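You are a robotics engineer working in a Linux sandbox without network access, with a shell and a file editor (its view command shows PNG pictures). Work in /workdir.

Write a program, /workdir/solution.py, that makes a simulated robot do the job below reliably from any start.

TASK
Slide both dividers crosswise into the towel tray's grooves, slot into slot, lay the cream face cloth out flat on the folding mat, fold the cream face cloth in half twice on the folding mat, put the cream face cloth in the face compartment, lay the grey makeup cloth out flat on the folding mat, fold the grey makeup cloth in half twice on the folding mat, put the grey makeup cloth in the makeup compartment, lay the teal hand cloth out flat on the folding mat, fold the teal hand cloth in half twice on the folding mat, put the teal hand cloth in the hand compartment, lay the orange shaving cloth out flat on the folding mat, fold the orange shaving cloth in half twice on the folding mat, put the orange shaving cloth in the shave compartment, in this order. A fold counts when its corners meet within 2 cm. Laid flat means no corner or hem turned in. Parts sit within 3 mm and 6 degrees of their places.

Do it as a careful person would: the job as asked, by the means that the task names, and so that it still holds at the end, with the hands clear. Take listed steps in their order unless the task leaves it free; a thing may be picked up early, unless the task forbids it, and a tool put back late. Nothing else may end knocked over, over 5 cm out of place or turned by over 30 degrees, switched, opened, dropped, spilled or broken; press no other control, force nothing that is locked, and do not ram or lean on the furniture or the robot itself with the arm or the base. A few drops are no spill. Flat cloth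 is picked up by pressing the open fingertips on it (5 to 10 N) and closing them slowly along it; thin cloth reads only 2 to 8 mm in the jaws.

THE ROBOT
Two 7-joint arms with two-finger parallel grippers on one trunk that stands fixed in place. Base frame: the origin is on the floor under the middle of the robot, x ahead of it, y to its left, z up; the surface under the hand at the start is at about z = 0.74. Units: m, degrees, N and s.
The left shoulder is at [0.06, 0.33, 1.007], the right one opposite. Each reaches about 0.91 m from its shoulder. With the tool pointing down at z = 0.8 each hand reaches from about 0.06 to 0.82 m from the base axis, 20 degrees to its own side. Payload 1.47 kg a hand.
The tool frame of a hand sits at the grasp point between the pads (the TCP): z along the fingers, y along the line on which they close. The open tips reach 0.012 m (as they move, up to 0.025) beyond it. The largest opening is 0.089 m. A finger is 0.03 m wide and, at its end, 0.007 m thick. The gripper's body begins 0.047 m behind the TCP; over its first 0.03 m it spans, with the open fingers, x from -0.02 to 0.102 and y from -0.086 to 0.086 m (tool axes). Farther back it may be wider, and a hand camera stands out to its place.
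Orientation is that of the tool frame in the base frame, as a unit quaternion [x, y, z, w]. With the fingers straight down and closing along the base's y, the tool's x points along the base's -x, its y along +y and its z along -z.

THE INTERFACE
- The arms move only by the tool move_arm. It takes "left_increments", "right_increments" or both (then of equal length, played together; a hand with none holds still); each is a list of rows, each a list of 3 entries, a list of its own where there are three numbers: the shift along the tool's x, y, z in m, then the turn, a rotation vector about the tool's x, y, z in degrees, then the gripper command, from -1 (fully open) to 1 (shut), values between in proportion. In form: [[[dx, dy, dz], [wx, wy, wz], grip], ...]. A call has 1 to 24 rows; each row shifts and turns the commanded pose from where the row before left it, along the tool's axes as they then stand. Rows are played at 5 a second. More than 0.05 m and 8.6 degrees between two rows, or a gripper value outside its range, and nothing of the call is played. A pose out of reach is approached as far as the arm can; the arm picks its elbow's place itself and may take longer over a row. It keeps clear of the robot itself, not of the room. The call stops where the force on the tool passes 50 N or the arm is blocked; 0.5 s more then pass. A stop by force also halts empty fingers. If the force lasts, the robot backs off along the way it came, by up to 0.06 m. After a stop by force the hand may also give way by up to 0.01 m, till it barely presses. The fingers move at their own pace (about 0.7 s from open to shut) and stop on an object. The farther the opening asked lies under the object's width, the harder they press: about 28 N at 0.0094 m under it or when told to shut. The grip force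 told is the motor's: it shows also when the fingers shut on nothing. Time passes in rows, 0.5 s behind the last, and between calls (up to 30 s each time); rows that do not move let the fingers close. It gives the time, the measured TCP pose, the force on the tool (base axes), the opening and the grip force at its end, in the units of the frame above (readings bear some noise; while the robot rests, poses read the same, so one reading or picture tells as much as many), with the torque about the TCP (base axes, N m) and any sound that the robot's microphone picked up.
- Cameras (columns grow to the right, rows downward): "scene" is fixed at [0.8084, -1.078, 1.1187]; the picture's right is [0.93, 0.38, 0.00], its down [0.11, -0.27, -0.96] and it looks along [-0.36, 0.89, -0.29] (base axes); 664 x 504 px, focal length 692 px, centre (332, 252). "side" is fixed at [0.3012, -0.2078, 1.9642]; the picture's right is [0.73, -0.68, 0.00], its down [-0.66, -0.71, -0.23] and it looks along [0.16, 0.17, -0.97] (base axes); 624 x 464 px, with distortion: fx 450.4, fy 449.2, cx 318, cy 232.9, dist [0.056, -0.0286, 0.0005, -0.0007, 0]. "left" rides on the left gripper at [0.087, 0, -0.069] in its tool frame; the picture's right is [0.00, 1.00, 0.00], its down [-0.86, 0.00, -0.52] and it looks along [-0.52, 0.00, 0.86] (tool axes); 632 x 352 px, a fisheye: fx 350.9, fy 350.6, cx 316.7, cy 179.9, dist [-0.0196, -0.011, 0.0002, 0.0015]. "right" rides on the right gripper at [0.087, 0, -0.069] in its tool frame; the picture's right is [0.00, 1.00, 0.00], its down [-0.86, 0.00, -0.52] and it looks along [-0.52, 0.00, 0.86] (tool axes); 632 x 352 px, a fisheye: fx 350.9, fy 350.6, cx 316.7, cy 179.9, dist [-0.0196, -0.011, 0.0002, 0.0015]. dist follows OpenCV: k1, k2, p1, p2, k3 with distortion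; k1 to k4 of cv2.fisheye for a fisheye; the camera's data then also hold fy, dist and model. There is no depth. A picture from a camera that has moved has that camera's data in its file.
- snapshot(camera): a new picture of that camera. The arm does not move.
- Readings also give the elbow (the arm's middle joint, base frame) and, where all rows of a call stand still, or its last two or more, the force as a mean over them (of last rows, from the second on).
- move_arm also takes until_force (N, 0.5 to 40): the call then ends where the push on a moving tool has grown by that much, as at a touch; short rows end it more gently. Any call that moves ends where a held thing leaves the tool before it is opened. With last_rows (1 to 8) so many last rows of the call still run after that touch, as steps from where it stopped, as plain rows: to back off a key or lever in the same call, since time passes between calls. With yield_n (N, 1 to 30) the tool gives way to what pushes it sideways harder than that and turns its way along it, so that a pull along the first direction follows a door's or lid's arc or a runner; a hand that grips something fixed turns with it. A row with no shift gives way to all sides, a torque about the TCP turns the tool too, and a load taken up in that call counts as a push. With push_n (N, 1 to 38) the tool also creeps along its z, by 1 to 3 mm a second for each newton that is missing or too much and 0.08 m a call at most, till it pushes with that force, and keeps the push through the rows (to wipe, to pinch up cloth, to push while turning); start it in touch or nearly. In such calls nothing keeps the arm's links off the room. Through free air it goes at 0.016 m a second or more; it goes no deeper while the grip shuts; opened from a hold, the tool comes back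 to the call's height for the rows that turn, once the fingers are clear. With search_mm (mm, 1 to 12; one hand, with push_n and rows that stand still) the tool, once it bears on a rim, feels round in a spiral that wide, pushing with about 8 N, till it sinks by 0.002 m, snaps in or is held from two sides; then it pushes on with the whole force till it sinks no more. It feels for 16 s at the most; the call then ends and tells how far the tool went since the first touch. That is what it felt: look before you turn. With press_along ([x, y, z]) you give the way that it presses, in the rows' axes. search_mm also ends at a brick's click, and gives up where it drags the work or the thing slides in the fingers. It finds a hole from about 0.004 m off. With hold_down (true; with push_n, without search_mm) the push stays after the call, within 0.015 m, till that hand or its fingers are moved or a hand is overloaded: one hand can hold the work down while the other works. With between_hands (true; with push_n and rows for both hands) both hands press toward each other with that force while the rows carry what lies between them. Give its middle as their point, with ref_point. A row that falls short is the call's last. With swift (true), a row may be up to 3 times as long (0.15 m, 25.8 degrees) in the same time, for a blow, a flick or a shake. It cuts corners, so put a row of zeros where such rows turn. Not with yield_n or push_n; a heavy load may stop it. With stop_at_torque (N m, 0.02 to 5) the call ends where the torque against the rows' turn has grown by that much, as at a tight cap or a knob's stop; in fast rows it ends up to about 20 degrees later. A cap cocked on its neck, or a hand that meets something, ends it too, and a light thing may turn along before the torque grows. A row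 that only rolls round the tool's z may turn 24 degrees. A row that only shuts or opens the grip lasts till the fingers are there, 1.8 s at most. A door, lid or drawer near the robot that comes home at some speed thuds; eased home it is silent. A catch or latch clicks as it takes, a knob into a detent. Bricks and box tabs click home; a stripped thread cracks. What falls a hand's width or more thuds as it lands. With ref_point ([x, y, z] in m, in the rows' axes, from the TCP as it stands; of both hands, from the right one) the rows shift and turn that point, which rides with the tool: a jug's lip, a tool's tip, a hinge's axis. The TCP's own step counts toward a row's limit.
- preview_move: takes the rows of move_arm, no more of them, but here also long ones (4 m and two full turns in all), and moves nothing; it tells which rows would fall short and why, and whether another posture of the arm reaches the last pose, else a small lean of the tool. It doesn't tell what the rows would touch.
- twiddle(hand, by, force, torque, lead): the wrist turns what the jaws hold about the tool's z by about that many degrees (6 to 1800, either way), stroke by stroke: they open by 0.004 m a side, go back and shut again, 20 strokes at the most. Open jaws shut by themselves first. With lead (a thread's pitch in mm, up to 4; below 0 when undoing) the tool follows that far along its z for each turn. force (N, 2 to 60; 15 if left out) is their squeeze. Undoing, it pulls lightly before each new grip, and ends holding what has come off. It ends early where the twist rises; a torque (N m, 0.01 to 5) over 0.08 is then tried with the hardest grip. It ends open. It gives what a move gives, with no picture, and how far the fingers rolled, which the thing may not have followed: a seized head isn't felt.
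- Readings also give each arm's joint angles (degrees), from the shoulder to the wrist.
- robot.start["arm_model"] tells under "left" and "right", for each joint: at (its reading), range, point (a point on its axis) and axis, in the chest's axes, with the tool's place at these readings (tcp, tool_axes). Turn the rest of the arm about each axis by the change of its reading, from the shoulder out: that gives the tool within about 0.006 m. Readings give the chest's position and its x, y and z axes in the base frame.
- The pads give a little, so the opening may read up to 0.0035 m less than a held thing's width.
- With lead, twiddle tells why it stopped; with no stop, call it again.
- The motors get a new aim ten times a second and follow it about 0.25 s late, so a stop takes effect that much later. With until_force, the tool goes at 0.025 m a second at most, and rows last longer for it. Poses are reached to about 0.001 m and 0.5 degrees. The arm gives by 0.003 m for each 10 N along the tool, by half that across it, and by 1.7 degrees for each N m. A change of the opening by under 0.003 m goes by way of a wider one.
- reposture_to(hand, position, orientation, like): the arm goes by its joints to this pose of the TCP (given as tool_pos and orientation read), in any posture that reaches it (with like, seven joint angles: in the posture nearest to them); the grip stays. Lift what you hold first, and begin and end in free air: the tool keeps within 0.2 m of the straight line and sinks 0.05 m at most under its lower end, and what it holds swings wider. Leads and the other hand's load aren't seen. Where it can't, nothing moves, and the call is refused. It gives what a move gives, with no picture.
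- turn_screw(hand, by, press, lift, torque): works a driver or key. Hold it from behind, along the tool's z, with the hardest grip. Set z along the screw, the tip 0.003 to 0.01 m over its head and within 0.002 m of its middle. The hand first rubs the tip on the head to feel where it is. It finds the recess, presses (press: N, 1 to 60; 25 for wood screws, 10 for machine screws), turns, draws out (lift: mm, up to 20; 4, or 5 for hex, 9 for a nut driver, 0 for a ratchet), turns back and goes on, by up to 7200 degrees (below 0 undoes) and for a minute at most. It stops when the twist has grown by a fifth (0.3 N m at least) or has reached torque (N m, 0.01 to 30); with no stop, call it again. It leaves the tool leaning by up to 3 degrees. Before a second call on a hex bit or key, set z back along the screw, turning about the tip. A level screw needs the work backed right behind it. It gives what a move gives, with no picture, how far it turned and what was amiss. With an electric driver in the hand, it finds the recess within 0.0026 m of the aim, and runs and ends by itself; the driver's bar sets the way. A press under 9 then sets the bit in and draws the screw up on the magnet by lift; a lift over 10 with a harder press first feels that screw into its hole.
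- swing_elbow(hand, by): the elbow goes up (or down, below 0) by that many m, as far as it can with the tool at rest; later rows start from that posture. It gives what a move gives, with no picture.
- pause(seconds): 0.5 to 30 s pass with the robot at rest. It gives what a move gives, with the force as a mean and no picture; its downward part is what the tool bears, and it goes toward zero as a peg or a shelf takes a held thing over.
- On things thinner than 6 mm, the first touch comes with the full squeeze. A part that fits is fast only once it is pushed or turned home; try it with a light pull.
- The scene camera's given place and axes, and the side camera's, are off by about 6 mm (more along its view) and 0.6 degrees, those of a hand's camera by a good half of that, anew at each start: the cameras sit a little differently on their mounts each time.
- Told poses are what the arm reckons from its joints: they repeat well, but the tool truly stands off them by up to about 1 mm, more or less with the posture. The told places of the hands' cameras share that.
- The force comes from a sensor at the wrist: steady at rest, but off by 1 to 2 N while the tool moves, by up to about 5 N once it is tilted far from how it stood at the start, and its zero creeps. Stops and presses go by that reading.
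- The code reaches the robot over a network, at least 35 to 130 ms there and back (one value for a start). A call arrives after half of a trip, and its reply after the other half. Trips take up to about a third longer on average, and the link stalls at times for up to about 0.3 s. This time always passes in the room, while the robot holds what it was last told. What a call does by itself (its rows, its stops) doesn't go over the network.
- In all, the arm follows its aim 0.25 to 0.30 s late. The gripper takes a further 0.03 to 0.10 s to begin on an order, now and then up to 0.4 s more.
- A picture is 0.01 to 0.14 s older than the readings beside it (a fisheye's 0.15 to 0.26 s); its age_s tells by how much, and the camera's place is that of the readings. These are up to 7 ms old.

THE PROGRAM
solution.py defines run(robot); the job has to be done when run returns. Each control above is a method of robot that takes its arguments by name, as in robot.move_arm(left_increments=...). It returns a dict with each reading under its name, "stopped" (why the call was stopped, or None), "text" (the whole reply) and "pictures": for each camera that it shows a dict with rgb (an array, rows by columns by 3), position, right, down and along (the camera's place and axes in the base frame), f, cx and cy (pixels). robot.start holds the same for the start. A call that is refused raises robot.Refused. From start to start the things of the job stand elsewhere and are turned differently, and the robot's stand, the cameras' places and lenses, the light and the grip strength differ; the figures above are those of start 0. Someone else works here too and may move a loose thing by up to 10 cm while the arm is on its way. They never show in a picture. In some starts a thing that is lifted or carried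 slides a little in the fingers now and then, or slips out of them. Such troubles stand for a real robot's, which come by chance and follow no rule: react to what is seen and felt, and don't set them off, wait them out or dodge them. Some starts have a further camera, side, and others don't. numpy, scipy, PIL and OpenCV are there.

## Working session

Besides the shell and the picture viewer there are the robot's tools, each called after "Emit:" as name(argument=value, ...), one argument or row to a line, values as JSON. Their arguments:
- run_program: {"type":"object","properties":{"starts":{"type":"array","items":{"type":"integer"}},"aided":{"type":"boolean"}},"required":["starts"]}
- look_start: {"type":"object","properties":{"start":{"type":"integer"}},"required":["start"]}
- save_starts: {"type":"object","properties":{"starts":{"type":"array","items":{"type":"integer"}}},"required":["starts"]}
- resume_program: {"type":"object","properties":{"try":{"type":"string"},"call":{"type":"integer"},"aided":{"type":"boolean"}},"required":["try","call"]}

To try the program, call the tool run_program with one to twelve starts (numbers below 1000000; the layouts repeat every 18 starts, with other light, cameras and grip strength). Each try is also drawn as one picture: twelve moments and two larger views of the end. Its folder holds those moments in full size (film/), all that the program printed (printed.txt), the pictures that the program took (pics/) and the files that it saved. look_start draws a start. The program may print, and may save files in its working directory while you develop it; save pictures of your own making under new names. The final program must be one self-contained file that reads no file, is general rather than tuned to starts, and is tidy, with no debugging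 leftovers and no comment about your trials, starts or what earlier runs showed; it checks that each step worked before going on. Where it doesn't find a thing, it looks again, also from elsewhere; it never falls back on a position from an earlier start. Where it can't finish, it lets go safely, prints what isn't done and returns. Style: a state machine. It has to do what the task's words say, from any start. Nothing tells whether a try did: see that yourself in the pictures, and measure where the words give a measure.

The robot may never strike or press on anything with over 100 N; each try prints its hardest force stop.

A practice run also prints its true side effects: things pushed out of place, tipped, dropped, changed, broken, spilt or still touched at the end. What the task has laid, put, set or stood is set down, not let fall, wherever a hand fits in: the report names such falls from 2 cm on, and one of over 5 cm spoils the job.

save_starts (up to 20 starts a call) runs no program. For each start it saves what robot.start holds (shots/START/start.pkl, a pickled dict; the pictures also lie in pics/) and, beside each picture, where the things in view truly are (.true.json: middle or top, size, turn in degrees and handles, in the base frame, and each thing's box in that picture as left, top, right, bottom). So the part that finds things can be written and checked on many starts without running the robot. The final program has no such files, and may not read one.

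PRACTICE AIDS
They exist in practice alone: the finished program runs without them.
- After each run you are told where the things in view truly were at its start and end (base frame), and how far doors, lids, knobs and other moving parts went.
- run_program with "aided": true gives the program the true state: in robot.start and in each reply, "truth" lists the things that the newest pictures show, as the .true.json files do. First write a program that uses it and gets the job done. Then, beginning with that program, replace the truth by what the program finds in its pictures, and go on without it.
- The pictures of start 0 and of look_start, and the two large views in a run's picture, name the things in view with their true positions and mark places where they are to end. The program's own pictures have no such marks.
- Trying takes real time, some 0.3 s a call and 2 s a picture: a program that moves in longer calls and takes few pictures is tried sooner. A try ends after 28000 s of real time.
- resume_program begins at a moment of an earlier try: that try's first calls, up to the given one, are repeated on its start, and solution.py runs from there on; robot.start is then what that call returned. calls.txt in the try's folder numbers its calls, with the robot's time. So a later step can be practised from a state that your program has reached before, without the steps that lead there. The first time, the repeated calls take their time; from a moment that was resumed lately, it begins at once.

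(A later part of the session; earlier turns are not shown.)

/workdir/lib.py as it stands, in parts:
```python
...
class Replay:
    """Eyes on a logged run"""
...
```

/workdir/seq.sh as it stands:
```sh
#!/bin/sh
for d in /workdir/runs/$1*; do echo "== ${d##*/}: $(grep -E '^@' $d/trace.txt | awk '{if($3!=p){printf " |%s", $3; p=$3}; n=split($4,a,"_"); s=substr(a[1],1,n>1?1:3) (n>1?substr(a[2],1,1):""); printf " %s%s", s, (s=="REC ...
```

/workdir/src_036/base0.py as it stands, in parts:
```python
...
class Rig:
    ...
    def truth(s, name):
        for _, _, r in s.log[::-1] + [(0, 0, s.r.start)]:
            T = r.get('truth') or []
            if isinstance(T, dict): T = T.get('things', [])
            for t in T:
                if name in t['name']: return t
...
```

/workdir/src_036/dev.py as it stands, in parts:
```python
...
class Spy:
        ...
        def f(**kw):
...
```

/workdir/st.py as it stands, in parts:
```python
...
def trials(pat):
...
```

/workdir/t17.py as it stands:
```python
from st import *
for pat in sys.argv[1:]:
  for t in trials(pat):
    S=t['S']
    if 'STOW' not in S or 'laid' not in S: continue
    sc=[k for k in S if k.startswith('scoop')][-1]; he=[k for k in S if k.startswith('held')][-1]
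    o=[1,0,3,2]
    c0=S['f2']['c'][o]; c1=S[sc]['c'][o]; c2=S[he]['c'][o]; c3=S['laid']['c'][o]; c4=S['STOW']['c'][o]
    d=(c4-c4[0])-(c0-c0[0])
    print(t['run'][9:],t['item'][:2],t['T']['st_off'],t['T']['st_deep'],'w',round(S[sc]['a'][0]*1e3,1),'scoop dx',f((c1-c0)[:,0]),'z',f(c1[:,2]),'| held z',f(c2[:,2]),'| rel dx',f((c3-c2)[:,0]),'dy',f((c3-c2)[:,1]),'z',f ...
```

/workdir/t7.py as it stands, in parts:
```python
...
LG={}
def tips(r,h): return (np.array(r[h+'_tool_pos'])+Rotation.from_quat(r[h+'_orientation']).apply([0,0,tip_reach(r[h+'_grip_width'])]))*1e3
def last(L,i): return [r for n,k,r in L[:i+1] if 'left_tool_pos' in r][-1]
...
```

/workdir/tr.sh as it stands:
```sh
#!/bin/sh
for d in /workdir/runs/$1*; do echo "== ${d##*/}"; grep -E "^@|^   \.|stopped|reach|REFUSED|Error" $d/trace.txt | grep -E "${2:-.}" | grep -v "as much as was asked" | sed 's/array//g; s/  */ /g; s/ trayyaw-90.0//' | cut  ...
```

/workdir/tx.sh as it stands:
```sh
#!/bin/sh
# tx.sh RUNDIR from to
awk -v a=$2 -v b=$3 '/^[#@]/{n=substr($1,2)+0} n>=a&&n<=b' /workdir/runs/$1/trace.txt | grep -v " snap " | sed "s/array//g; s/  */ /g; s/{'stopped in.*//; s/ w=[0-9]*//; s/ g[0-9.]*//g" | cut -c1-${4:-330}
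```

```bash
cd /workdir; ./seq.sh 038; python st.py 038 f2 STOW; python t17.py 038 | sed 's/scoop dx.*held/held/; s/| sm ([^)]*)//'
```

```text
== 038_start3136:  |short SUR TD ID SD NI |long TD ID SD NI |cream CM CM FC DO OU INS SPR INS FO FA STO CS NI |grey CM FC DO OU INS SPR INS SPR INS SPR INS FO UNF OU INS SPR INS SPR INS SPR INS FO FA STO CS NI |teal CM FC DO OU INS SPR INS FO FA STO CS NI |orange CM FC DO OU INS SPR INS FO FA STO CS NI |REVIEW ->
== 038_start3137:  |short SUR TD ID SD NI |long TD ID SD NI |cream CM CM FC DO OU INS SPR INS FO FA STO CS NI |grey CM FC DO OU INS SPR INS SPR INS FO FA STO CS NI |teal CM FC DO OU INS SPR INS FO FA STO CS NI |orange CM FC DO OU INS SPR INS SPR INS FO FA STO CS NI |REVIEW ->
== 038_start3138:  |short SUR TD ID SD NI |long TD ID SD NI |cream CM FC DO OU INS SPR INS FO UNF OU INS SPR INS FO FA STO CS NI |grey CM FC DO OU INS SPR INS SPR INS SPR INS SPR INS SPR INS SPR INS SPR INS SPR INS SPR
== 038_start3139:  |short SUR TD ID SD NI |long TD ID SD NI |cream CM CM FC DO OU INS SPR INS FO FA STO CS NI |grey CM FC DO OU INS SPR INS SPR INS SPR INS FO FA STO CS NI |teal CM FC DO OU INS SPR INS FO FA STO CS NI |orange CM FC DO OU INS SPR INS SPR REC@291 INS SPR INS SPR REC@305 INS SPR INS FO FA STO CS NI |REVIEW ->
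== 038_start3140:  |short SUR TD ID SD NI |long TD ID RD@55 TD ID SD NI |cream CM FC DO OU INS SPR INS FO UNF OU INS SPR INS FO FA STO CS NI |grey CM FC DO OU INS SPR INS FO FA STO CS NI |teal CM FC DO OU INS SPR INS FO FA STO CS UNF OU INS SPR INS SPR INS FO FA STO CS NI |orange CM FC DO OU INS SPR REC@385 OU INS SPR INS SPR INS DO OU INS SPR INS SPR
== 038_start3141:  |short SUR TD ID RD@36 TD ID SD NI |long TD ID SD NI |cream CM FC DO OU INS SPR INS FO FA STO CS NI |grey CM FC DO OU INS SPR INS FO FA STO CS NI |teal CM FC DO OU INS DO OU INS SPR INS FO FA UNF OU INS DO OU INS SPR INS FO FA STO CS NI |orange CM FC DO OU INS SPR INS FO UNF OU INS SPR INS FO FA STO CS NI |REVIEW ->
{'st_lean': [0, 22], 'st_deep': [0.054, 0.057]}
3136 cr 11 1:(4,10,4)(-14,11,9) f:(5,10)(-1,8)(9,1)=12/21h41 S:(1,7)(1,7)(9,-3)=13/20h45 
3136 gr 00 1:(-25,1,5)(-17,16,2) INSPECT
3136 gr 00 1:(6,8,8)(-6,10,12) f:(6,8)(2,4)(6,-3)=11/24h36 S:(5,13)(7,12)(9,1)=14/23h36 
3136 te 11 1:(2,9,8)(-11,11,8) f:(2,9)(-2,4)(5,-3)=12/22h34 S:(4,11)(9,10)(15,-1)=16/26h36 
3136 or 01 1:(-3,10,6)(-7,12,4) f:(-2,9)(-4,5)(0,-3)=12/17h28 S:(0,8)(2,6)(3,-6)=14/18h31 
3137 cr 11 1:(8,8,3)(-7,8,4) f:(8,9)(4,8)(7,1)=12/18h42 S:(10,11)(17,14)(17,1)=22/26h42 
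3137 gr 10 1:(1,8,7)(-6,9,5) f:(2,9)(1,6)(2,-3)=12/17h27 S:(3,16)(10,16)(10,3)=19/21h31 
3137 te 00 1:(3,10,10)(-8,11,7) f:(2,10)(-1,7)(5,0)=10/21h39 S:(-2,9)(-4,9)(-5,-4)=13/19h40 
3137 or 01 1:(2,7,12)(-9,10,12) f:(2,9)(-1,7)(4,-2)=11/24h34 S:(3,10)(11,11)(13,0)=16/26h35 
3138 cr 00 1:(22,14,10)(-12,20,12) INSPECT
3138 cr 00 1:(-2,8,15)(5,11,6) f:(-3,10)(2,3)(-5,-1)=11/22h35 S:(5,17)(14,11)(10,4)=18/22h33 
3139 cr 10 1:(-1,7,6)(-5,11,6) f:(-1,7)(-2,3)(0,-5)=12/19h41 S:(0,9)(5,10)(6,-1)=12/18h41 
3139 gr 00 1:(1,10,9)(-8,12,13) f:(1,9)(-1,1)(6,-5)=15/25h35 S:(3,12)(5,9)(8,1)=12/23h35 
3139 te 10 1:(1,9,10)(-7,11,11) f:(1,10)(-1,1)(5,-4)=15/27h34 S:(2,11)(9,8)(14,0)=16/28h33 
3139 or 11 1:(-5,7,12)(-4,8,12) f:(-7,7)(-5,3)(-2,-5)=13/24h42 S:(0,10)(6,9)(5,-2)=13/22h39 
3140 cr 11 1:(20,14,1)(-6,13,5) INSPECT
3140 cr 11 1:(4,8,8)(-1,7,4) f:(5,8)(0,5)(-3,-5)=15/18h33 S:(3,10)(6,8)(-5,-5)=17/19h34 
3140 gr 11 1:(-1,5,6)(-7,8,8) f:(-1,6)(-4,7)(-1,-5)=12/20h42 S:(3,10)(4,13)(2,-1)=14/18h42 
3140 te 00 1:(-1,4,8)(3,3,5) f:(0,7)(2,6)(-6,-5)=14/18h34 S:(3,9)(4,8)(-8,-5)=18/19h37 INSPECT
3140 te 00 1:(-1,8,7)(-2,8,3) f:(-1,8)(-5,0)(-5,-3)=12/18h29 S:(2,13)(4,6)(-1,-2)=15/18h34 
3141 cr 00 1:(-2,7,7)(-12,11,2) f:(-3,8)(-5,5)(4,-2)=12/20h41 S:(-48,11)(-50,10)(-45,2)=51/52h48 
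3141 gr 01 1:(-2,9,13)(-10,12,12) f:(-4,10)(-3,9)(3,1)=11/22h41 S:(0,11)(4,12)(4,-2)=14/21h39 
3141 te 01 1:(-15,9,7)(-11,11,4) f:(-15,11)(-11,-3)(-2,-6)=21/25h40 INSPECT
3141 te 01 1:(2,12,10)(-9,13,7) f:(2,12)(-3,0)(5,-2)=14/21h38 S:(-20,15)(-28,4)(-27,0)=28/30h48 
3141 or 00 1:(-2,7,8)(-19,11,0) INSPECT
3141 or 00 1:(-4,6,8)(-9,8,6) f:(-4,7)(-6,0)(0,-7)=15/19h41 S:(1,7)(9,5)(8,-6)=15/20h40 
3136 cr 0.06 0.057 w 13.7 held z (46,50,56,60) | rel dx (-22,-24,-27,-91) dy (15,11,15,11) z (5,11,17,23)  | tot (-4,2,-0) (-3,-1,-4)
3136 gr 0.06 0.054 w 16.3 held z (14,30,37,78) | rel dx (-28,-20,-18,-64) dy (7,12,15,15) z (5,9,15,26)  | tot (-1,5,3) (5,8,4)
3136 te 0.06 0.057 w 15.2 held z (29,45,52,64) | rel dx (-30,-27,-27,-80) dy (9,15,18,7) z (5,10,17,26)  | tot (2,11,10) (2,6,2)
3136 or 0.06 0.057 w 14.4 held z (26,32,41,53) | rel dx (-17,-18,-18,-28) dy (11,13,14,10) z (5,11,17,22)  | tot (2,6,3) (-1,1,-3)
3137 cr 0.06 0.057 w 15.2 held z (42,53,67,64) | rel dx (-25,-28,-34,-79) dy (17,11,16,8) z (6,9,19,22)  | tot (2,13,10) (2,6,0)
3137 gr 0.06 0.054 w 13.2 held z (38,55,61,63) | rel dx (-29,-30,-36,-75) dy (1,14,13,4) z (5,8,14,22)  | tot (1,9,8) (7,10,6)
3137 te 0.06 0.054 w 13.5 held z (27,33,47,78) | rel dx (-11,-14,-20,-69) dy (16,11,12,13) z (5,9,16,22)  | tot (-4,-3,-10) (-1,2,-4)
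3137 or 0.06 0.057 w 14.7 held z (17,33,41,74) | rel dx (-29,-20,-15,-53) dy (10,14,15,1) z (5,11,16,27)  | tot (1,12,9) (1,4,2)
3138 cr 0.06 0.054 w 14.5 held z (40,49,68,82) | rel dx (-30,-20,-44,-69) dy (14,20,4,9) z (5,15,17,24)  | tot (8,12,15) (7,8,5)
3139 cr 0.06 0.054 w 14.8 held z (38,55,59,59) | rel dx (-16,-22,-21,-71) dy (12,16,19,3) z (5,11,18,22)  | tot (1,7,6) (2,7,4)
3139 gr 0.06 0.054 w 13.9 held z (11,38,44,69) | rel dx (-17,-10,-24,-64) dy (19,22,11,8) z (5,10,15,27)  | tot (2,6,2) (3,8,6)
3139 te 0.06 0.054 w 14.5 held z (26,37,47,63) | rel dx (-26,-28,-30,-86) dy (7,9,12,11) z (5,11,16,29)  | tot (1,10,9) (1,7,4)
3139 or 0.06 0.057 w 15.9 held z (33,39,45,62) | rel dx (-21,-20,-25,-40) dy (8,21,16,7) z (5,11,16,26)  | tot (7,11,7) (3,6,3)
3140 cr 0.06 0.057 w 13.9 held z (36,51,62,64) | rel dx (-17,-23,-41,-56) dy (12,9,7,3) z (5,10,17,18)  | tot (-2,6,-2) (2,3,0)
3140 gr 0.06 0.057 w 18.5 held z (38,51,58,58) | rel dx (-18,-27,-33,-46) dy (19,16,18,11) z (5,9,17,22)  | tot (4,8,3) (4,6,4)
3140 te 0.06 0.054 w 12.5 held z (11,25,47,52) | rel dx (-6,-5,-17,-32) dy (12,16,8,7) z (6,12,18,19)  | tot (3,2,-2) (2,2,0)
3140 te 0.06 0.054 w 13.9 held z (37,47,52,57) | rel dx (-20,-17,-28,-35) dy (12,14,6,1) z (5,10,16,20)  | tot (3,9,4) (5,6,1)
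3141 cr 0.06 0.054 w 11.2 held z (5,28,35,60) | rel dx (-2,-5,-8,-29) dy (1,18,18,2) z (5,5,13,17)  | tot (-45,-45,-49) (3,5,4)
3141 gr 0.06 0.057 w 14.3 held z (28,36,41,67) | rel dx (-12,-10,-10,-35) dy (19,17,15,5) z (5,12,17,26)  | tot (4,7,1) (1,3,-3)
3141 te 0.06 0.057 w 11.6 held z (7,26,32,64) | rel dx (-1,-2,-10,-52) dy (3,10,19,3) z (5,5,9,17)  | tot (-22,-25,-32) (3,4,2)
3141 or 0.06 0.054 w 14.3 held z (29,33,41,77) | rel dx (-17,-17,-15,-46) dy (17,12,13,3) z (6,11,18,23)  | tot (5,15,8) (-0,5,1)
```

```bash
cd /workdir && ./tr.sh 038 "\. rect|INSPECT ->" 250 | grep -B1 -E "INSPECT -> (SPREAD|DRAW).*open(1.0|0.9[89])" | grep -v "^--" | sed 's/ top.*//; s/0\././g' | cut -c1-170 | head -44
```

```text
 . rect [[.144, .124], [-.111, .143], [-.132, -.111], [.127, -.121]] [.256 .255 .259 .245] .009 .0649 -3.7842 | 
@162 t=318 grey INSPECT -> SPREAD [[131,-120,7],[-127,-112,3],[-108,144,3],[146,126,3]] open.99
 . rect [[.107, .122], [-.149, .109], [-.126, -.145], [.131, -.123]] [.257 .255 .258 .246] .0051 .0651 4.619 | 
@170 t=334 grey INSPECT -> SPREAD [[-122,-145,5],[132,-124,10],[109,126,5],[-145,110,8]] open.99
 . rect [[.142, .129], [-.12, .132], [-.121, -.124], [.139, -.121]] [.262 .256 .26 .25 ] .0095 .0667 -.2796 | 
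@213 t=431 grey INSPECT -> SPREAD [[-117,-124,3],[-117,134,4],[140,130,8],[139,-124,8]] open1.0
 . rect [[.143, .124], [-.121, .134], [-.127, -.123], [.13, -.126]] [.264 .257 .257 .251] .0079 .0667 -1.8763 | 
@224 t=451 grey INSPECT -> SPREAD [[127,-127,9],[138,126,10],[-118,135,4],[-125,-123,4]] open1.0
 . rect [[.144, .125], [-.107, .14], [-.132, -.114], [.129, -.126]] [.251 .254 .261 .251] .0088 .0653 -3.8593 | 
@289 t=620 orange INSPECT -> SPREAD [[130,-127,8],[142,119,15],[-103,141,10],[-125,-114,7]] open.99
 . rect [[.109, .128], [-.145, .115], [-.127, -.141], [.131, -.123]] [.255 .256 .259 .252] .0079 .0659 4.0279 | 
@186 t=396 grey INSPECT -> SPREAD [[-123,-141,7],[131,-120,12],[117,129,6],[-140,117,6]] open.99
 . rect [[.14, .129], [-.122, .127], [-.121, -.129], [.148, -.126]] [.262 .257 .268 .255] .0086 .0688 .7647 | 
@194 t=414 grey INSPECT -> SPREAD [[141,-126,7],[-117,-128,3],[-118,129,4],[140,129,5]] open1.0
 . rect [[.147, .127], [-.121, .13], [-.121, -.128], [.151, -.128]] [.268 .258 .272 .255] .0085 .0698 .0801 | 
@202 t=430 grey INSPECT -> SPREAD [[-117,-128,4],[139,-128,12],[140,127,9],[-118,130,5]] open1.0
 . rect [[.145, .129], [-.12, .13], [-.121, -.128], [.153, -.127]] [.265 .258 .274 .256] .007 .0699 .296 | 
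@210 t=447 grey INSPECT -> SPREAD [[140,-128,7],[-118,-128,3],[-116,131,3],[142,128,5]] open1.0
 . rect [[.144, .128], [-.121, .131], [-.123, -.128], [.151, -.128]] [.265 .259 .274 .256] .0061 .0698 .1501 | 
@218 t=464 grey INSPECT -> SPREAD [[-119,-128,4],[138,-128,11],[140,128,8],[-118,131,5]] open1.0
 . rect [[.142, .129], [-.121, .131], [-.122, -.128], [.146, -.127]] [.263 .259 .268 .255] .0081 .0692 .0252 | 
@226 t=481 grey INSPECT -> SPREAD [[138,-128,7],[-119,-127,3],[-117,132,3],[141,128,5]] open1.0
 . rect [[.142, .128], [-.12, .129], [-.122, -.129], [.147, -.127]] [.262 .259 .269 .255] .0071 .0691 .2067 | 
@234 t=498 grey INSPECT -> SPREAD [[-118,-129,4],[139,-127,11],[140,128,9],[-118,130,5]] open1.0
 . rect [[.14, .128], [-.121, .13], [-.122, -.129], [.148, -.128]] [.261 .259 .269 .255] .0085 .0692 .3138 | 
@242 t=517 grey INSPECT -> SPREAD [[139,-128,7],[-119,-128,3],[-118,130,3],[141,126,6]] open1.0
 . rect [[.116, .129], [-.142, .128], [-.15, -.11], [.118, -.137]] [.258 .238 .269 .266] .0348 .0679 -1.9493 | 
@161 t=325 grey INSPECT -> SPREAD [[-140,-130,6],[117,-127,9],[116,127,7],[-140,128,6]] open1.0
 . rect [[.148, .122], [-.11, .143], [-.131, -.113], [.127, -.126]] [.259 .257 .258 .249] .0053 .0661 -4.2839 | 
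@288 t=603 orange INSPECT -> SPREAD [[130,-125,11],[149,122,11],[-106,144,3],[-125,-114,7]] open1.0
 . rect [[.118, .123], [-.139, .126], [-.139, -.13], [.12, -.12]] [.257 .256 .258 .244] .0067 .065 .3528 | 
@302 t=632 orange INSPECT -> SPREAD [[-134,-130,8],[121,-124,3],[120,119,3],[-132,126,9]] open.98
```

```bash
cd /workdir && cat t7.py; ./tr.sh 038 "\. scoop [0-9.]+ [0-9]|FOLD_ONCE ->" 150 | sed 's/ open.*//' | paste -s -d' ' | sed 's/ \. scoop/\n/g' | cut -c1-150
```

```text
from st import *
LG={}
def tips(r,h): return (np.array(r[h+'_tool_pos'])+Rotation.from_quat(r[h+'_orientation']).apply([0,0,tip_reach(r[h+'_grip_width'])]))*1e3
def last(L,i): return [r for n,k,r in L[:i+1] if 'left_tool_pos' in r][-1]
if __name__=='__main__':
  for t in trials(sys.argv[1]):
    S=t['S']
    if 'f1' not in S: continue
    if t['run'] not in LG: LG={t['run']:Replay(t['run'])}
    R=LG[t['run']]; L=R.L; m=np.array(R.truth(S['scoop']['call'],'folding mat')['top'])*1e3
    o=[t['run'][9:],t['item'][:2],int(t['T']['f1_deep']*1e3)]
    for h,a,b in (('left',0,1),('right',3,2)):
        r=last(L,S['scoop']['call']); p=tips(r,h)-m; r2=last(L,S['held']['call']); q=tips(r2,h)-m
        c0=S['INSPECT']['c']; c1=S['scoop']['c']; c2=S['held']['c']; c3=S['free']['c'];c4=S['FOLD_ONCE']['c']
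        o+=[f"| d{c0[a,0]-p[0]:.0f} w{r[h+'_grip_width']*1e3:.1f}/{r2[h+'_grip_width']*1e3:.1f} s{c1[a,0]-p[0]:.0f},{c1[a,2]:.0f} aim{q[0]-c0[b,0]:.0f} out {q[0]-c2[a,0]:.0f} {q[0]-c3[a,0]:.0f} {q[0]-c4[a,0]:.0f} n{c1[b,0]-c0[b,0]:.0f},{c4[b,0]-c0[b,0]:.0f} ={c4[a,0]-c4[b,0]:.0f}"]
    print(*o)
== 038_start3136 
 0.0034 0.0042 |  @109 t=204 cream FOLD_ONCE -> FOLD_AGAIN [[-125,-136,3],[-139,-125,12],[-128,132,10],[-132,122,6]] 
 0.0072 0.0042 |  @186 t=375 grey FOLD_ONCE -> UNFOLD [[-140,-109,8],[-141,134,8],[-116,133,3],[-123,-125,6]] 
 0.0027 0.003 |  @240 t=484 grey FOLD_ONCE -> FOLD_AGAIN [[-123,-128,3],[-123,130,3],[-117,138,11],[-129,-118,15]] 
 0.0034 0.0034 |  @301 t=614 teal FOLD_ONCE -> FOLD_AGAIN [[-118,147,11],[-133,-109,15],[-122,-120,7],[-120,138,3]] 
 0.0034 0.0034 |  @362 t=746 orange FOLD_ONCE -> FOLD_AGAIN [[-129,-120,10],[-125,137,11],[-122,127,5],[-122,-132,6]] == 038_start3137 
 0.0035 0.0055 |  @109 t=220 cream FOLD_ONCE -> FOLD_AGAIN [[-127,-136,6],[-134,-128,10],[-127,128,9],[-135,120,6]] 
 0.004 0.0035 |  @178 t=374 grey FOLD_ONCE -> FOLD_AGAIN [[-133,-125,12],[-126,132,10],[-127,124,3],[-127,-134,7]] 
 0.0045 0.0032 |  @242 t=513 teal FOLD_ONCE -> FOLD_AGAIN [[-128,-122,5],[-136,-111,12],[-124,145,13],[-127,135,3]] 
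 0.0035 0.0035 |  @305 t=655 orange FOLD_ONCE -> FOLD_AGAIN [[-127,-124,3],[-125,134,3],[-123,141,15],[-136,-114,15]] == 038_start3138 
 0.0036 0.0036 |  @101 t=199 cream FOLD_ONCE -> UNFOLD [[-96,161,13],[-144,-92,15],[-132,-112,3],[-118,147,3]] 
 0.004 0.0048 |  @133 t=276 cream FOLD_ONCE -> FOLD_AGAIN [[-120,136,3],[-122,144,18],[-117,-111,11],[-122,-122,5]] == 038_start3139 
 0.0043 0.0035 |  @106 t=200 cream FOLD_ONCE -> FOLD_AGAIN [[-129,-125,4],[-134,-114,10],[-125,141,11],[-124,134,5]] 
 0.0043 0.0029 |  @177 t=362 grey FOLD_ONCE -> FOLD_AGAIN [[-125,-126,3],[-125,133,3],[-124,143,12],[-133,-114,16]] 
 0.0035 0.0032 |  @241 t=498 teal FOLD_ONCE -> FOLD_AGAIN [[-125,142,13],[-134,-114,14],[-127,-125,3],[-126,133,3]] 
 0.0035 0.0032 |  @324 t=676 orange FOLD_ONCE -> FOLD_AGAIN [[-135,-118,15],[-131,-126,3],[-127,132,3],[-132,139,15]] == 038_start3140 
 0.0031 0.0036 |  @122 t=236 cream FOLD_ONCE -> UNFOLD [[-123,-130,8],[-129,-117,13],[-105,141,9],[-125,127,8]] 
 0.0031 0.0036 |  @154 t=307 cream FOLD_ONCE -> FOLD_AGAIN [[-130,-113,12],[-122,144,11],[-126,136,3],[-129,-120,8]] 
 0.0036 0.0036 |  @215 t=436 grey FOLD_ONCE -> FOLD_AGAIN [[-126,-125,3],[-133,-117,11],[-124,139,12],[-123,134,6]] 
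 0.0036 0.0036 |  @282 t=572 teal FOLD_ONCE -> FOLD_AGAIN [[-119,141,6],[-141,-115,8],[-138,-112,13],[-120,145,14]] 
 0.0036 0.0029 |  @339 t=696 teal FOLD_ONCE -> FOLD_AGAIN [[-122,144,5],[-136,-111,9],[-138,-103,12],[-123,152,12]] == 038_start3141 
 0.0037 0.0037 |  @115 t=227 cream FOLD_ONCE -> FOLD_AGAIN [[-127,-130,5],[-139,-119,7],[-131,136,11],[-129,129,4]] 
 0.0048 0.0037 |  @173 t=353 grey FOLD_ONCE -> FOLD_AGAIN [[-137,-118,15],[-127,-130,3],[-125,128,3],[-127,137,16]] 
 0.0051 0.0037 |  @243 t=502 teal FOLD_ONCE -> FOLD_AGAIN [[-138,-109,12],[-127,-120,8],[-126,135,3],[-141,144,10]] 
 0.0031 0.0037 |  @299 t=625 teal FOLD_ONCE -> FOLD_AGAIN [[-127,-132,6],[-136,-119,13],[-134,136,13],[-136,124,3]] 
 0.0037 0.0037 |  @355 t=749 orange FOLD_ONCE -> UNFOLD [[-125,-132,6],[-144,-121,6],[-130,133,13],[-128,126,5]] 
 0.0037 0.0041 |  @387 t=821 orange FOLD_ONCE -> FOLD_AGAIN [[-127,-142,5],[-136,-134,11],[-135,122,16],[-131,116,8]]
```

```bash
cd /workdir && python t7.py 038 | sed 's/ 22 | /|/'; python t7.py 036
```

```text
3136 cr|d13 w3.4/3.0 s6,14 aim10 out 4 5 5 n0,1 =4 | d18 w4.2/3.0 s9,18 aim7 out 5 19 21 n0,0 =-14
3136 gr|d16 w7.2/2.3 s10,3 aim13 out -10 30 31 n7,7 =-25 | d19 w4.2/4.2 s7,15 aim10 out 5 26 28 n0,-1 =-17
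3136 gr|d16 w2.7/2.7 s6,3 aim9 out 1 2 3 n0,0 =6 | d18 w3.0/2.7 s9,17 aim8 out 1 14 15 n0,-1 =-6
3136 te|d16 w3.4/3.0 s4,16 aim9 out 1 5 6 n0,1 =2 | d16 w3.4/3.0 s5,18 aim7 out 4 13 18 n0,0 =-11
3136 or|d13 w3.4/3.0 s5,19 aim9 out 2 11 12 n0,0 =-3 | d16 w3.4/3.0 s5,16 aim8 out 5 13 15 n0,0 =-7
3137 cr|d15 w3.5/3.2 s6,4 aim11 out 1 2 3 n0,0 =8 | d17 w5.5/3.2 s6,19 aim7 out 6 13 14 n0,0 =-7
3137 gr|d14 w4.0/3.5 s6,18 aim10 out 3 9 9 n0,0 =1 | d18 w3.5/3.2 s9,15 aim8 out 4 13 14 n0,0 =-6
3137 te|d16 w4.5/3.2 s7,16 aim9 out 2 8 7 n0,-1 =3 | d17 w3.2/2.7 s8,18 aim8 out 5 16 16 n0,0 =-8
3137 or|d15 w3.5/3.2 s7,14 aim8 out -1 6 6 n0,0 =2 | d17 w3.5/3.2 s-0,22 aim9 out 4 14 17 n4,1 =-9
3138 cr|d19 w3.6/2.7 s11,13 aim10 out -0 2 -13 n0,1 =22 | d17 w3.6/3.6 s6,2 aim14 out -6 18 24 n2,2 =-12
3138 cr|d18 w4.0/3.2 s10,3 aim11 out -10 8 11 n2,2 =-2 | d13 w4.8/4.4 s6,4 aim12 out 5 6 7 n0,0 =5
3139 cr|d15 w4.3/3.2 s8,15 aim9 out 1 9 9 n1,1 =-1 | d14 w3.5/3.2 s4,19 aim10 out 8 17 17 n0,-2 =-5
3139 gr|d15 w4.3/3.2 s6,17 aim9 out -1 8 8 n0,0 =1 | d16 w2.9/2.9 s9,15 aim9 out 2 14 16 n1,1 =-8
3139 te|d19 w3.5/3.2 s8,14 aim9 out -1 8 9 n0,-1 =1 | d17 w3.2/2.9 s8,18 aim10 out 5 16 17 n0,0 =-7
3139 or|d18 w3.5/3.2 s10,4 aim8 out -12 7 10 n4,3 =-5 | d17 w3.2/2.9 s9,15 aim8 out 3 9 11 n1,1 =-4
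3140 cr|d15 w3.1/2.9 s7,15 aim12 out 5 6 -7 n0,-1 =20 | d12 w3.6/3.1 s4,22 aim11 out 6 15 17 n0,0 =-6
3140 cr|d15 w3.1/2.9 s7,18 aim10 out 2 8 9 n0,-3 =4 | d14 w3.6/2.9 s5,15 aim10 out 5 13 15 n0,-4 =-1
3140 gr|d17 w3.6/3.1 s10,17 aim9 out 4 8 9 n0,1 =-1 | d17 w3.6/3.6 s8,17 aim10 out 6 16 18 n0,-1 =-7
3140 te|d21 w3.6/3.1 s10,19 aim6 out -1 9 9 n0,-2 =-1 | d16 w3.6/2.9 s5,15 aim12 out 7 13 13 n0,-4 =3
3140 te|d19 w3.6/3.1 s10,18 aim9 out -2 10 10 n0,0 =-1 | d14 w2.9/2.9 s6,14 aim13 out 8 11 14 n0,1 =-2
3141 cr|d17 w3.7/3.1 s8,16 aim7 out 2 9 9 n0,0 =-2 | d18 w3.7/3.7 s5,25 aim5 out 8 17 18 n0,-1 =-12
3141 gr|d21 w4.8/3.1 s13,12 aim6 out -2 9 10 n0,-2 =-2 | d20 w3.7/3.1 s9,17 aim5 out 4 12 15 n0,0 =-10
3141 te|d23 w5.1/5.1 s11,3 aim5 out -11 20 20 n0,0 =-15 | d15 w3.7/3.1 s9,15 aim7 out 5 11 18 n1,0 =-11
3141 te|d17 w3.1/3.1 s11,11 aim10 out 3 7 7 n1,1 =2 | d17 w3.7/3.1 s9,18 aim5 out 2 13 15 n0,-1 =-9
3141 or|d19 w3.7/3.1 s9,16 aim6 out 2 9 9 n0,-1 =-2 | d20 w3.7/3.7 s5,24 aim6 out 4 26 26 n0,-1 =-19
3141 or|d18 w3.7/3.1 s9,18 aim4 out 3 9 10 n0,-2 =-4 | d21 w4.1/3.7 s8,19 aim6 out 5 14 15 n0,0 =-9
3130 cr 23 | d18 w4.1/3.7 s8,18 aim8 out 3 10 10 n0,-1 =-1 | d17 w3.7/2.7 s8,18 aim9 out 6 15 16 n0,0 =-7
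3131 cr 23 | d15 w3.5/3.2 s8,15 aim8 out 2 8 9 n1,1 =-2 | d16 w3.5/3.2 s7,18 aim9 out 6 15 15 n1,-1 =-5
3131 gr 23 | d17 w3.5/2.9 s10,15 aim8 out -2 8 8 n0,0 =0 | d18 w3.5/3.2 s9,16 aim8 out 5 13 14 n0,0 =-6
3131 gr 23 | d16 w3.5/3.2 s7,18 aim8 out 3 12 12 n0,-2 =-2 | d15 w3.5/3.5 s7,16 aim7 out 3 17 22 n0,-7 =-8
3131 te 20 | d14 w4.8/4.5 s7,5 aim5 out 3 2 3 n3,3 =-1 | d16 w4.5/4.0 s11,13 aim3 out 1 12 13 n0,-1 =-9
3132 cr 20 | d15 w3.2/2.8 s8,15 aim7 out 3 6 7 n0,1 =-1 | d18 w4.1/4.1 s11,3 aim4 out -11 21 23 n0,0 =-19
3132 gr 23 | d16 w6.4/5.2 s7,16 aim7 out 3 6 7 n1,-1 =1 | d13 w6.0/4.3 s4,16 aim7 out 8 14 16 n0,0 =-9
3132 te 23 | d18 w6.4/3.6 s9,16 aim10 out 3 11 11 n0,0 =-1 | d15 w3.6/3.2 s5,16 aim7 out 7 16 17 n0,0 =-10
3132 or 23 | d15 w4.1/3.2 s9,17 aim8 out 1 9 10 n0,0 =-2 | d18 w3.6/3.2 s7,16 aim9 out 6 15 15 n0,0 =-6
3133 cr 23 | d15 w3.5/2.9 s9,13 aim11 out -1 5 6 n1,2 =3 | d18 w4.0/3.5 s5,3 aim11 out -7 15 22 n3,1 =-12
3134 cr 23 | d17 w3.2/2.7 s9,15 aim9 out 2 3 3 n0,-3 =9 | d16 w3.2/2.7 s6,19 aim10 out 7 20 22 n0,-8 =-4
3134 gr 23 | d15 w3.2/2.7 s9,15 aim8 out 3 7 7 n0,0 =1 | d15 w4.3/3.2 s5,19 aim9 out 7 16 17 n0,-1 =-7
3134 te 20 | d15 w2.7/2.7 s5,3 aim6 out -1 0 6 n1,1 =-1 | d18 w3.5/3.2 s7,17 aim5 out 3 13 15 n0,-1 =-9
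3134 te 20 | d15 w2.7/2.7 s7,6 aim7 out -0 -0 1 n-1,-1 =7 | d16 w3.5/3.5 s8,4 aim8 out -7 13 16 n5,3 =-11
3134 or 20 | d13 w3.5/2.7 s8,16 aim7 out -1 10 10 n0,0 =-3 | d14 w3.2/2.7 s5,5 aim7 out 5 9 11 n2,2 =-6
3135 cr 20 | d16 w3.2/2.7 s9,14 aim3 out 1 4 5 n0,-2 =0 | d16 w3.2/2.7 s8,15 aim4 out 3 8 9 n0,0 =-5
3135 gr 20 | d12 w5.1/2.7 s4,14 aim7 out 2 6 5 n0,2 =0 | d18 w3.5/2.7 s8,18 aim4 out 3 14 17 n0,0 =-13
3135 te 20 | d14 w3.5/2.7 s4,15 aim5 out 3 1 1 n0,0 =4 | d17 w3.2/2.7 s7,18 aim3 out 5 15 16 n0,-2 =-11
3135 or 20 | d13 w4.1/3.2 s8,16 aim5 out 2 10 10 n0,0 =-5 | d16 w3.2/3.2 s9,12 aim5 out 5 10 11 n0,0 =-6
```

```bash
cd /workdir && cat > t21.py <<'E'
from t7 import *
for pat in sys.argv[1:]:
  for t in trials(pat):
    S=t['S']
    if 'STOW' not in S or 'laid' not in S: continue
    if t['run'] not in LG: LG={t['run']:Replay(t['run'])}
    R=LG[t['run']]; L=R.L; m=np.array(R.truth(S['scoop']['call'],'folding mat')['top'])*1e3
    sc=[k for k in S if k.startswith('scoop')][-1]; he=[k for k in S if k.startswith('held')][-1]; o=[1,0,3,2]
    rs=[last(L,S[k]['call']) for k in (sc,'hang',he)]; P=[tips(r,'right')-m for r in rs]
    c0=S['f2']['c'][o]; c4=S['STOW']['c'][o]; d=(c4-c4[0])-(c0-c0[0])
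    print(t['run'][9:],t['item'][:2],t['T'].get('st_lean',0),f"d{P[0][0]-c0[0,0]:.0f}",'w',*[round(r['right_grip_width']*1e3,1) for r in rs],'F',rs[0]['right_force'][0],'L1',*[f((S[k]['c'][1]-p)[[0,2]]) for k,p in zip((sc,'hang',he),P)],'L2',f((S[he]['c'][0]-P[2])[[0,2]]),'end',f(c4[:1,0]-P[2][0]),f(d[1:,0]))
E
python t21.py 036 038
```

```text
3131 cr 0 d54 w 16.8 16.0 16.0 F -1.1 L1 (-30,-4) (-28,3) (-29,2) L2 (-29,15) end (-68) (3,16,11)
3131 gr 0 d43 w 15.2 13.1 13.1 F -3.8 L1 (-22,-4) (-13,-4) (-15,-5) L2 (-19,3) end (-34) (-6,-10,-15)
3132 cr 0 d46 w 14.8 13.2 12.7 F -1.7 L1 (-32,-5) (-33,-9) (-34,-12) L2 (-36,9) end (-53) (1,2,1)
3132 gr 0 d50 w 15.3 14.4 14.4 F -1.1 L1 (-35,-5) (-30,0) (-33,1) L2 (-32,8) end (-61) (3,11,7)
3132 te 0 d54 w 16.0 15.3 15.3 F -2.9 L1 (-35,-5) (-27,-1) (-29,-0) L2 (-31,9) end (-60) (2,9,5)
3132 or 0 d53 w 17.2 16.4 16.4 F -1.3 L1 (-32,-5) (-20,-5) (-22,-3) L2 (-28,12) end (-63) (5,12,9)
3134 cr 0 d49 w 13.5 12.4 12.4 F -2.6 L1 (-35,-6) (-31,9) (-32,9) L2 (-27,16) end (-50) (-3,0,-3)
3134 gr 0 d56 w 16.7 15.9 15.9 F -1.0 L1 (-31,-5) (-30,3) (-31,2) L2 (-30,16) end (-65) (0,13,9)
3134 te 0 d54 w 16.7 15.7 15.7 F -2.2 L1 (-32,7) (-29,19) (-31,13) L2 (-24,20) end (-58) (-3,4,1)
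3134 or 0 d46 w 16.5 15.1 15.1 F -1.2 L1 (-31,-5) (-21,-6) (-22,-6) L2 (-24,11) end (-51) (5,8,5)
3135 cr 0 d51 w 16.5 15.1 15.1 F -2.1 L1 (-30,-6) (-28,-1) (-30,-1) L2 (-24,11) end (-60) (-2,3,-4)
3135 gr 0 d45 w 14.0 12.7 12.7 F -2.9 L1 (-39,-7) (-35,3) (-35,1) L2 (-33,11) end (-45) (0,6,3)
3135 te 0 d50 w 15.1 14.3 14.3 F -1.4 L1 (-32,-5) (-27,-1) (-28,-1) L2 (-29,11) end (-59) (1,11,6)
3135 or 0 d49 w 15.7 14.9 14.9 F -1.5 L1 (-31,-5) (-23,-1) (-23,-2) L2 (-28,8) end (-35) (-16,-14,-19)
3136 cr 22 d48 w 13.7 12.2 11.0 F 0.2 L1 (-40,-4) (-37,4) (-33,20) L2 (-30,24) end (-55) (-4,2,-0)
3136 gr 0 d47 w 16.3 15.2 14.8 F 0.9 L1 (-33,-5) (-25,-9) (-25,-10) L2 (-28,6) end (-53) (-1,5,3)
3136 te 22 d48 w 15.2 14.8 14.4 F -0.3 L1 (-33,-5) (-27,-4) (-27,4) L2 (-26,20) end (-57) (2,11,10)
3136 or 0 d47 w 14.4 13.7 13.3 F 0.5 L1 (-38,-5) (-30,-1) (-33,1) L2 (-32,7) end (-50) (2,6,3)
3137 cr 22 d53 w 15.2 14.5 14.0 F -1.3 L1 (-43,-5) (-39,4) (-34,14) L2 (-21,25) end (-59) (2,13,10)
3137 gr 22 d47 w 13.2 12.5 11.5 F -0.3 L1 (-32,-4) (-21,5) (-24,11) L2 (-20,28) end (-53) (1,9,8)
3137 te 0 d46 w 13.5 12.7 12.7 F -1.3 L1 (-33,-6) (-29,4) (-30,1) L2 (-29,7) end (-41) (-4,-3,-10)
3137 or 0 d47 w 14.7 14.0 14.0 F -1.8 L1 (-37,-5) (-29,-9) (-29,-10) L2 (-35,6) end (-58) (1,12,9)
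3138 cr 0 d46 w 14.5 13.7 13.7 F 0.1 L1 (-35,-6) (-30,12) (-30,12) L2 (-35,21) end (-60) (8,12,15)
3139 cr 22 d39 w 14.8 12.8 11.9 F -4.0 L1 (-34,-3) (-30,10) (-29,11) L2 (-23,28) end (-45) (1,7,6)
3139 gr 0 d45 w 13.9 12.8 12.8 F -2.7 L1 (-27,-6) (-30,-14) (-31,-16) L2 (-35,11) end (-48) (2,6,2)
3139 te 22 d46 w 14.5 13.9 13.3 F -1.6 L1 (-31,-6) (-22,-9) (-30,-1) L2 (-26,10) end (-56) (1,10,9)
3139 or 22 d43 w 15.9 15.1 13.6 F -1.9 L1 (-34,-6) (-27,-6) (-31,6) L2 (-32,12) end (-52) (7,11,7)
3140 cr 22 d44 w 13.9 12.7 12.5 F -5.0 L1 (-35,-5) (-30,-1) (-30,8) L2 (-21,23) end (-47) (-2,6,-2)
3140 gr 22 d47 w 18.5 15.6 12.7 F -0.7 L1 (-31,-1) (-20,4) (-33,13) L2 (-21,26) end (-51) (4,8,3)
3140 te 0 d34 w 12.5 11.3 10.8 F -3.0 L1 (-29,-5) (-35,-8) (-34,-12) L2 (-32,2) end (-40) (3,2,-2)
3140 te 0 d37 w 13.9 13.2 12.7 F -2.9 L1 (-30,-1) (-23,2) (-27,10) L2 (-28,20) end (-47) (3,9,4)
3141 cr 0 d37 w 11.2 9.5 9.5 F -3.6 L1 (-31,-3) (-42,-16) (9,-21) L2 (-36,2) end (7) (-45,-45,-49)
3141 gr 0 d44 w 14.3 13.6 13.6 F -0.8 L1 (-34,-5) (-32,7) (-32,5) L2 (-34,13) end (-44) (4,7,1)
3141 te 0 d42 w 11.6 9.9 9.9 F -1.5 L1 (-36,-1) (-36,-6) (-12,-16) L2 (-31,3) end (-13) (-22,-25,-32)
3141 or 0 d44 w 14.3 13.6 13.3 F 0.6 L1 (-39,-6) (-35,-1) (-38,2) L2 (-37,6) end (-55) (5,15,8)
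```

```bash
cd /workdir && ./tx.sh 038_start3139 288 291 260;  ./tx.sh 038_start3139 302 305 260; ./tx.sh 038_start3140 377 438 200 | grep -E "^@|^ \.|left the" | cut -c1-190; ./tx.sh 038_start3140 48 52 200 | grep "^ \."; ./tx.sh 038_start3141 28 33 200| grep "^ \."; grep -c repo runs/038*/trace.txt
```

```text
 . rect [[0.148, 0.122], [-0.11, 0.143], [-0.131, -0.113], [0.127, -0.126]] [0.259 0.257 0.258 0.249] 0.0053 0.0661 -4.2839 | 
 . edge 1.0 [([0.308 , 0.1929]), ([ 0.2882, -0.065 ])] | 
@288 t=603 orange INSPECT -> SPREAD [[130,-125,11],[149,122,11],[-106,144,3],[-125,-114,7]] open1.0 top11 d[248,255,256,259,358,362]
#289 move t=605.2 l=8 r=8 swift=True L[0.3153,0.1642,0.7793] F[-0.3,-0.1,0.9] w0.0319 R[0.2995,-0.0369,0.7783] F[-0.3,0.1,0.0] w0.0316 
#290 move t=608.0 l=11 r=11 push_n=7 L[0.3177,0.1627,0.7711] F[0.3,0.6,7.1] w0.0 R[0.3031,-0.0358,0.7717] F[3.3,0.8,6.2] w0.0084 
 . pinch 0.0 0.0084 | 
@290 t=608 orange SPREAD -> RECOVER [[123,-129,11],[149,122,11],[-106,143,3],[-112,-107,13]] open0.97 top13 d[236,250,252,256,347,356]
#291 move t=610.4 l=6 r=6 L[0.3162,0.1638,0.8267] F[0.1,0.0,0.7] w0.0499 R[0.3,-0.0375,0.8259] F[-0.1,0.2,0.1] w0.0496 
@291 t=610 orange RECOVER -> INSPECT [[123,-129,11],[149,122,11],[-92,143,3],[-124,-109,9]] open0.97 top20 d[242,248,252,254,347,358]
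 . rect [[0.118, 0.123], [-0.139, 0.126], [-0.139, -0.13], [0.12, -0.12]] [0.257 0.256 0.258 0.244] 0.0067 0.065 0.3528 | 
 . edge 0.92 [([ 0.2788, -0.0811]), ([ 0.5372, -0.0755])] | 
@302 t=632 orange INSPECT -> SPREAD [[-134,-130,8],[121,-124,3],[120,119,3],[-132,126,9]] open0.98 top9 d[243,252,255,256,356,356]
#303 move t=634.5 l=9 r=9 swift=True L[0.5111,-0.0619,0.7783] F[0.1,-0.2,1.0] w0.0319 R[0.3067,-0.0693,0.7778] F[-0.1,0.2,0.1] w0.0316 
#304 move t=637.3 l=11 r=11 push_n=7 L[0.5111,-0.0636,0.7706] F[-1.6,-0.2,7.6] w0.0 R[0.3083,-0.0691,0.7719] F[1.1,-0.6,6.0] w0.0081 
 . pinch 0.0 0.0081 | 
@304 t=637 orange SPREAD -> RECOVER [[-129,-116,15],[122,-118,3],[120,119,3],[-134,120,9]] open0.96 top15 d[236,237,251,254,343,350]
#305 move t=639.5 l=6 r=6 L[0.5092,-0.0622,0.8256] F[-0.2,-0.1,1.1] w0.0505 R[0.3069,-0.0696,0.8267] F[0.1,0.2,0.0] w0.0499 
@305 t=640 orange RECOVER -> INSPECT [[-129,-131,10],[121,-93,4],[120,119,3],[-134,121,9]] open0.93 top28 d[212,252,253,254,333,353]
 . rect [[0.107, 0.14], [0.025, 0.094], [-0.062, -0.028], [0.118, -0.174]] [0.094 0.15 0.232 0.314] 0.0245 0.031 -14.1253 | 
 . edge 0.36 [([0.5901, 0.1964]), ([0.4058, 0.0271])] | 
@379 t=784 orange INSPECT -> SPREAD [[-63,-24,14],[125,-174,17],[-42,-19,3],[121,142,4]] open0.48 top33 d[24,228,229,241,248,316]
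 . pinch 0.0065 0.0067 | 
#382 move t=791.6 l=15 r=15 L[0.5451,0.1612,0.8216] F[0.9,-1.7,2.8] w0.0 R[0.4163,0.0268,0.8222] F[-0.4,0.8,1.1] w0.0067 stopped in row 3 (left hand): the held thing left the tool; the comma
@382 t=792 orange SPREAD -> RECOVER [[-67,-46,79],[104,-168,21],[-58,-34,51],[39,144,7]] open0.41 top79 d[32,207,212,218,229,319]
@385 t=799 orange RECOVER -> OPEN_UP [[-21,-173,47],[-25,-5,3],[-10,-164,25],[13,49,13]] open0.23 top50 d[26,67,161,174,215,227]
@388 t=804 orange OPEN_UP -> INSPECT [[-24,-175,41],[-25,-5,3],[-28,-162,35],[13,48,14]] open0.24 top55 d[15,66,160,174,215,228]
 . rect [[0.041, 0.054], [-0.042, 0.016], [-0.018, -0.178], [0.049, -0.141]] [0.091 0.196 0.076 0.195] 0.0307 0.0149 11.3385 | 
 . edge 0.24 [([ 0.4469, -0.1271]), ([0.481 , 0.0944])] | 
@391 t=806 orange INSPECT -> SPREAD [[-24,-175,41],[-25,-5,3],[-28,-161,35],[13,48,13]] open0.24 top55 d[16,66,159,174,214,228]
 . pinch 0.0048 0.0077 | 
@396 t=821 orange SPREAD -> INSPECT [[172,-119,3],[-79,-138,17],[156,-118,23],[104,118,21]] open0.48 top36 d[26,236,242,247,252,315]
 . rect [[0.118, 0.098], [-0.072, -0.141], [0.171, -0.124], [0.158, 0.018]] [0.306 0.244 0.143 0.09 ] 0.0157 0.0304 70.3374 | 
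 . edge 0.3 [([ 0.3893, -0.0872]), ([ 0.6383, -0.0683])] | 
@399 t=824 orange INSPECT -> SPREAD [[172,-119,3],[-79,-138,17],[156,-118,23],[104,118,21]] open0.48 top36 d[26,236,242,247,252,315]
 . pinch 0.0103 0.0067 | 
@404 t=840 orange SPREAD -> INSPECT [[123,121,3],[116,-127,9],[125,112,17],[-122,120,22]] open0.49 top33 d[17,239,246,247,248,343]
 . rect [[0.119, 0.123], [-0.116, 0.12], [0.117, -0.124], [0.128, 0.105]] [0.235 0.337 0.23 0.02 ] 0.0133 0.0306 43.2434 | 
 . edge 0.23 [([ 0.5818, -0.0666]), ([0.5872, 0.1737])] | 
@407 t=843 orange INSPECT -> DRAW_OUT [[123,121,3],[116,-127,9],[125,112,17],[-122,120,22]] open0.49 top33 d[17,239,246,247,248,343]
 . corner left [0.3578 0.1609] 0.33 [0. 0.] | [[123,121,3],[116,-127,9],[125,112,17],[-122,120,22]] open0.49 top33 d[17,239,246,247,248,343]
 . pinch 0.0101 | 
@413 t=858 orange DRAW_OUT -> OPEN_UP [[46,69,3],[-83,-46,30],[84,73,3],[24,266,51]] open0.43 top63 d[38,175,204,207,208,331]
 . hem [0.3751 0.0163] 46 0.044 0.12 0.285 | [[46,69,3],[-83,-46,30],[84,73,3],[24,265,51]] open0.43 top63 d[38,175,203,207,207,330]
 . pinch 0.0065 | 
@420 t=875 orange OPEN_UP -> INSPECT [[-33,-20,19],[131,-163,3],[-27,14,10],[144,160,5]] open0.49 top38 d[36,218,225,237,253,323]
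 . rect [[0.151, 0.165], [0.111, 0.142], [-0.043, -0.019], [0.134, -0.169]] [0.047 0.222 0.232 0.335] 0.0148 0.0327 -22.6654 | 
 . edge 0.18 [([0.6102, 0.2131]), ([0.436 , 0.0276])] | 
@423 t=878 orange INSPECT -> SPREAD [[-33,-20,19],[131,-163,3],[-27,14,10],[143,160,6]] open0.49 top38 d[36,218,224,237,252,323]
 . pinch 0.0048 0.0065 | 
@428 t=893 orange SPREAD -> INSPECT [[140,-122,17],[-70,-118,3],[-131,101,11],[119,121,4]] open0.84 top23 d[211,227,244,251,305,351]
 . rect [[0.11, 0.119], [-0.146, 0.099], [-0.111, -0.09], [0.135, -0.118]] [0.256 0.192 0.247 0.238] 0.0283 0.0544 3.4015 | 
 . edge 0.78 [([0.5843, 0.1723]), ([0.3323, 0.1495])] | 
@431 t=895 orange INSPECT -> SPREAD [[140,-122,17],[-70,-118,3],[-131,101,11],[119,121,4]] open0.84 top23 d[211,227,244,251,305,351]
 . pinch 0.0065 0.006 | 
@436 t=911 orange SPREAD -> INSPECT [[-123,130,5],[-122,-128,7],[134,-126,8],[131,124,12]] open1.0 top12 d[250,254,256,258,357,363]
 . dip True [ 0.04 -0.27 0.07] | [ 1.5 1.5 38.5] yaw1.0 tilt1 trayyaw-90.0
 . dip True [-0.08 -0.03 0.03] | [-1.5 -1.5 33.5] yaw-89.0 tilt5 trayyaw-90.0
 . level [-0.5 2.1 4.1] [0.31 0.04 0.04] | [-1.5 -1.5 21.5] yaw-89.0 tilt5 trayyaw-90.0
 . down 0.0198 [-0.2 0.9 1.1] | [-1.5 -1.5 17.5] yaw-89.0 tilt6 trayyaw-90.0
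runs/038_start3136/trace.txt:17
runs/038_start3137/trace.txt:11
runs/038_start3138/trace.txt:6
runs/038_start3139/trace.txt:9
runs/038_start3140/trace.txt:13
runs/038_start3141/trace.txt:7
```

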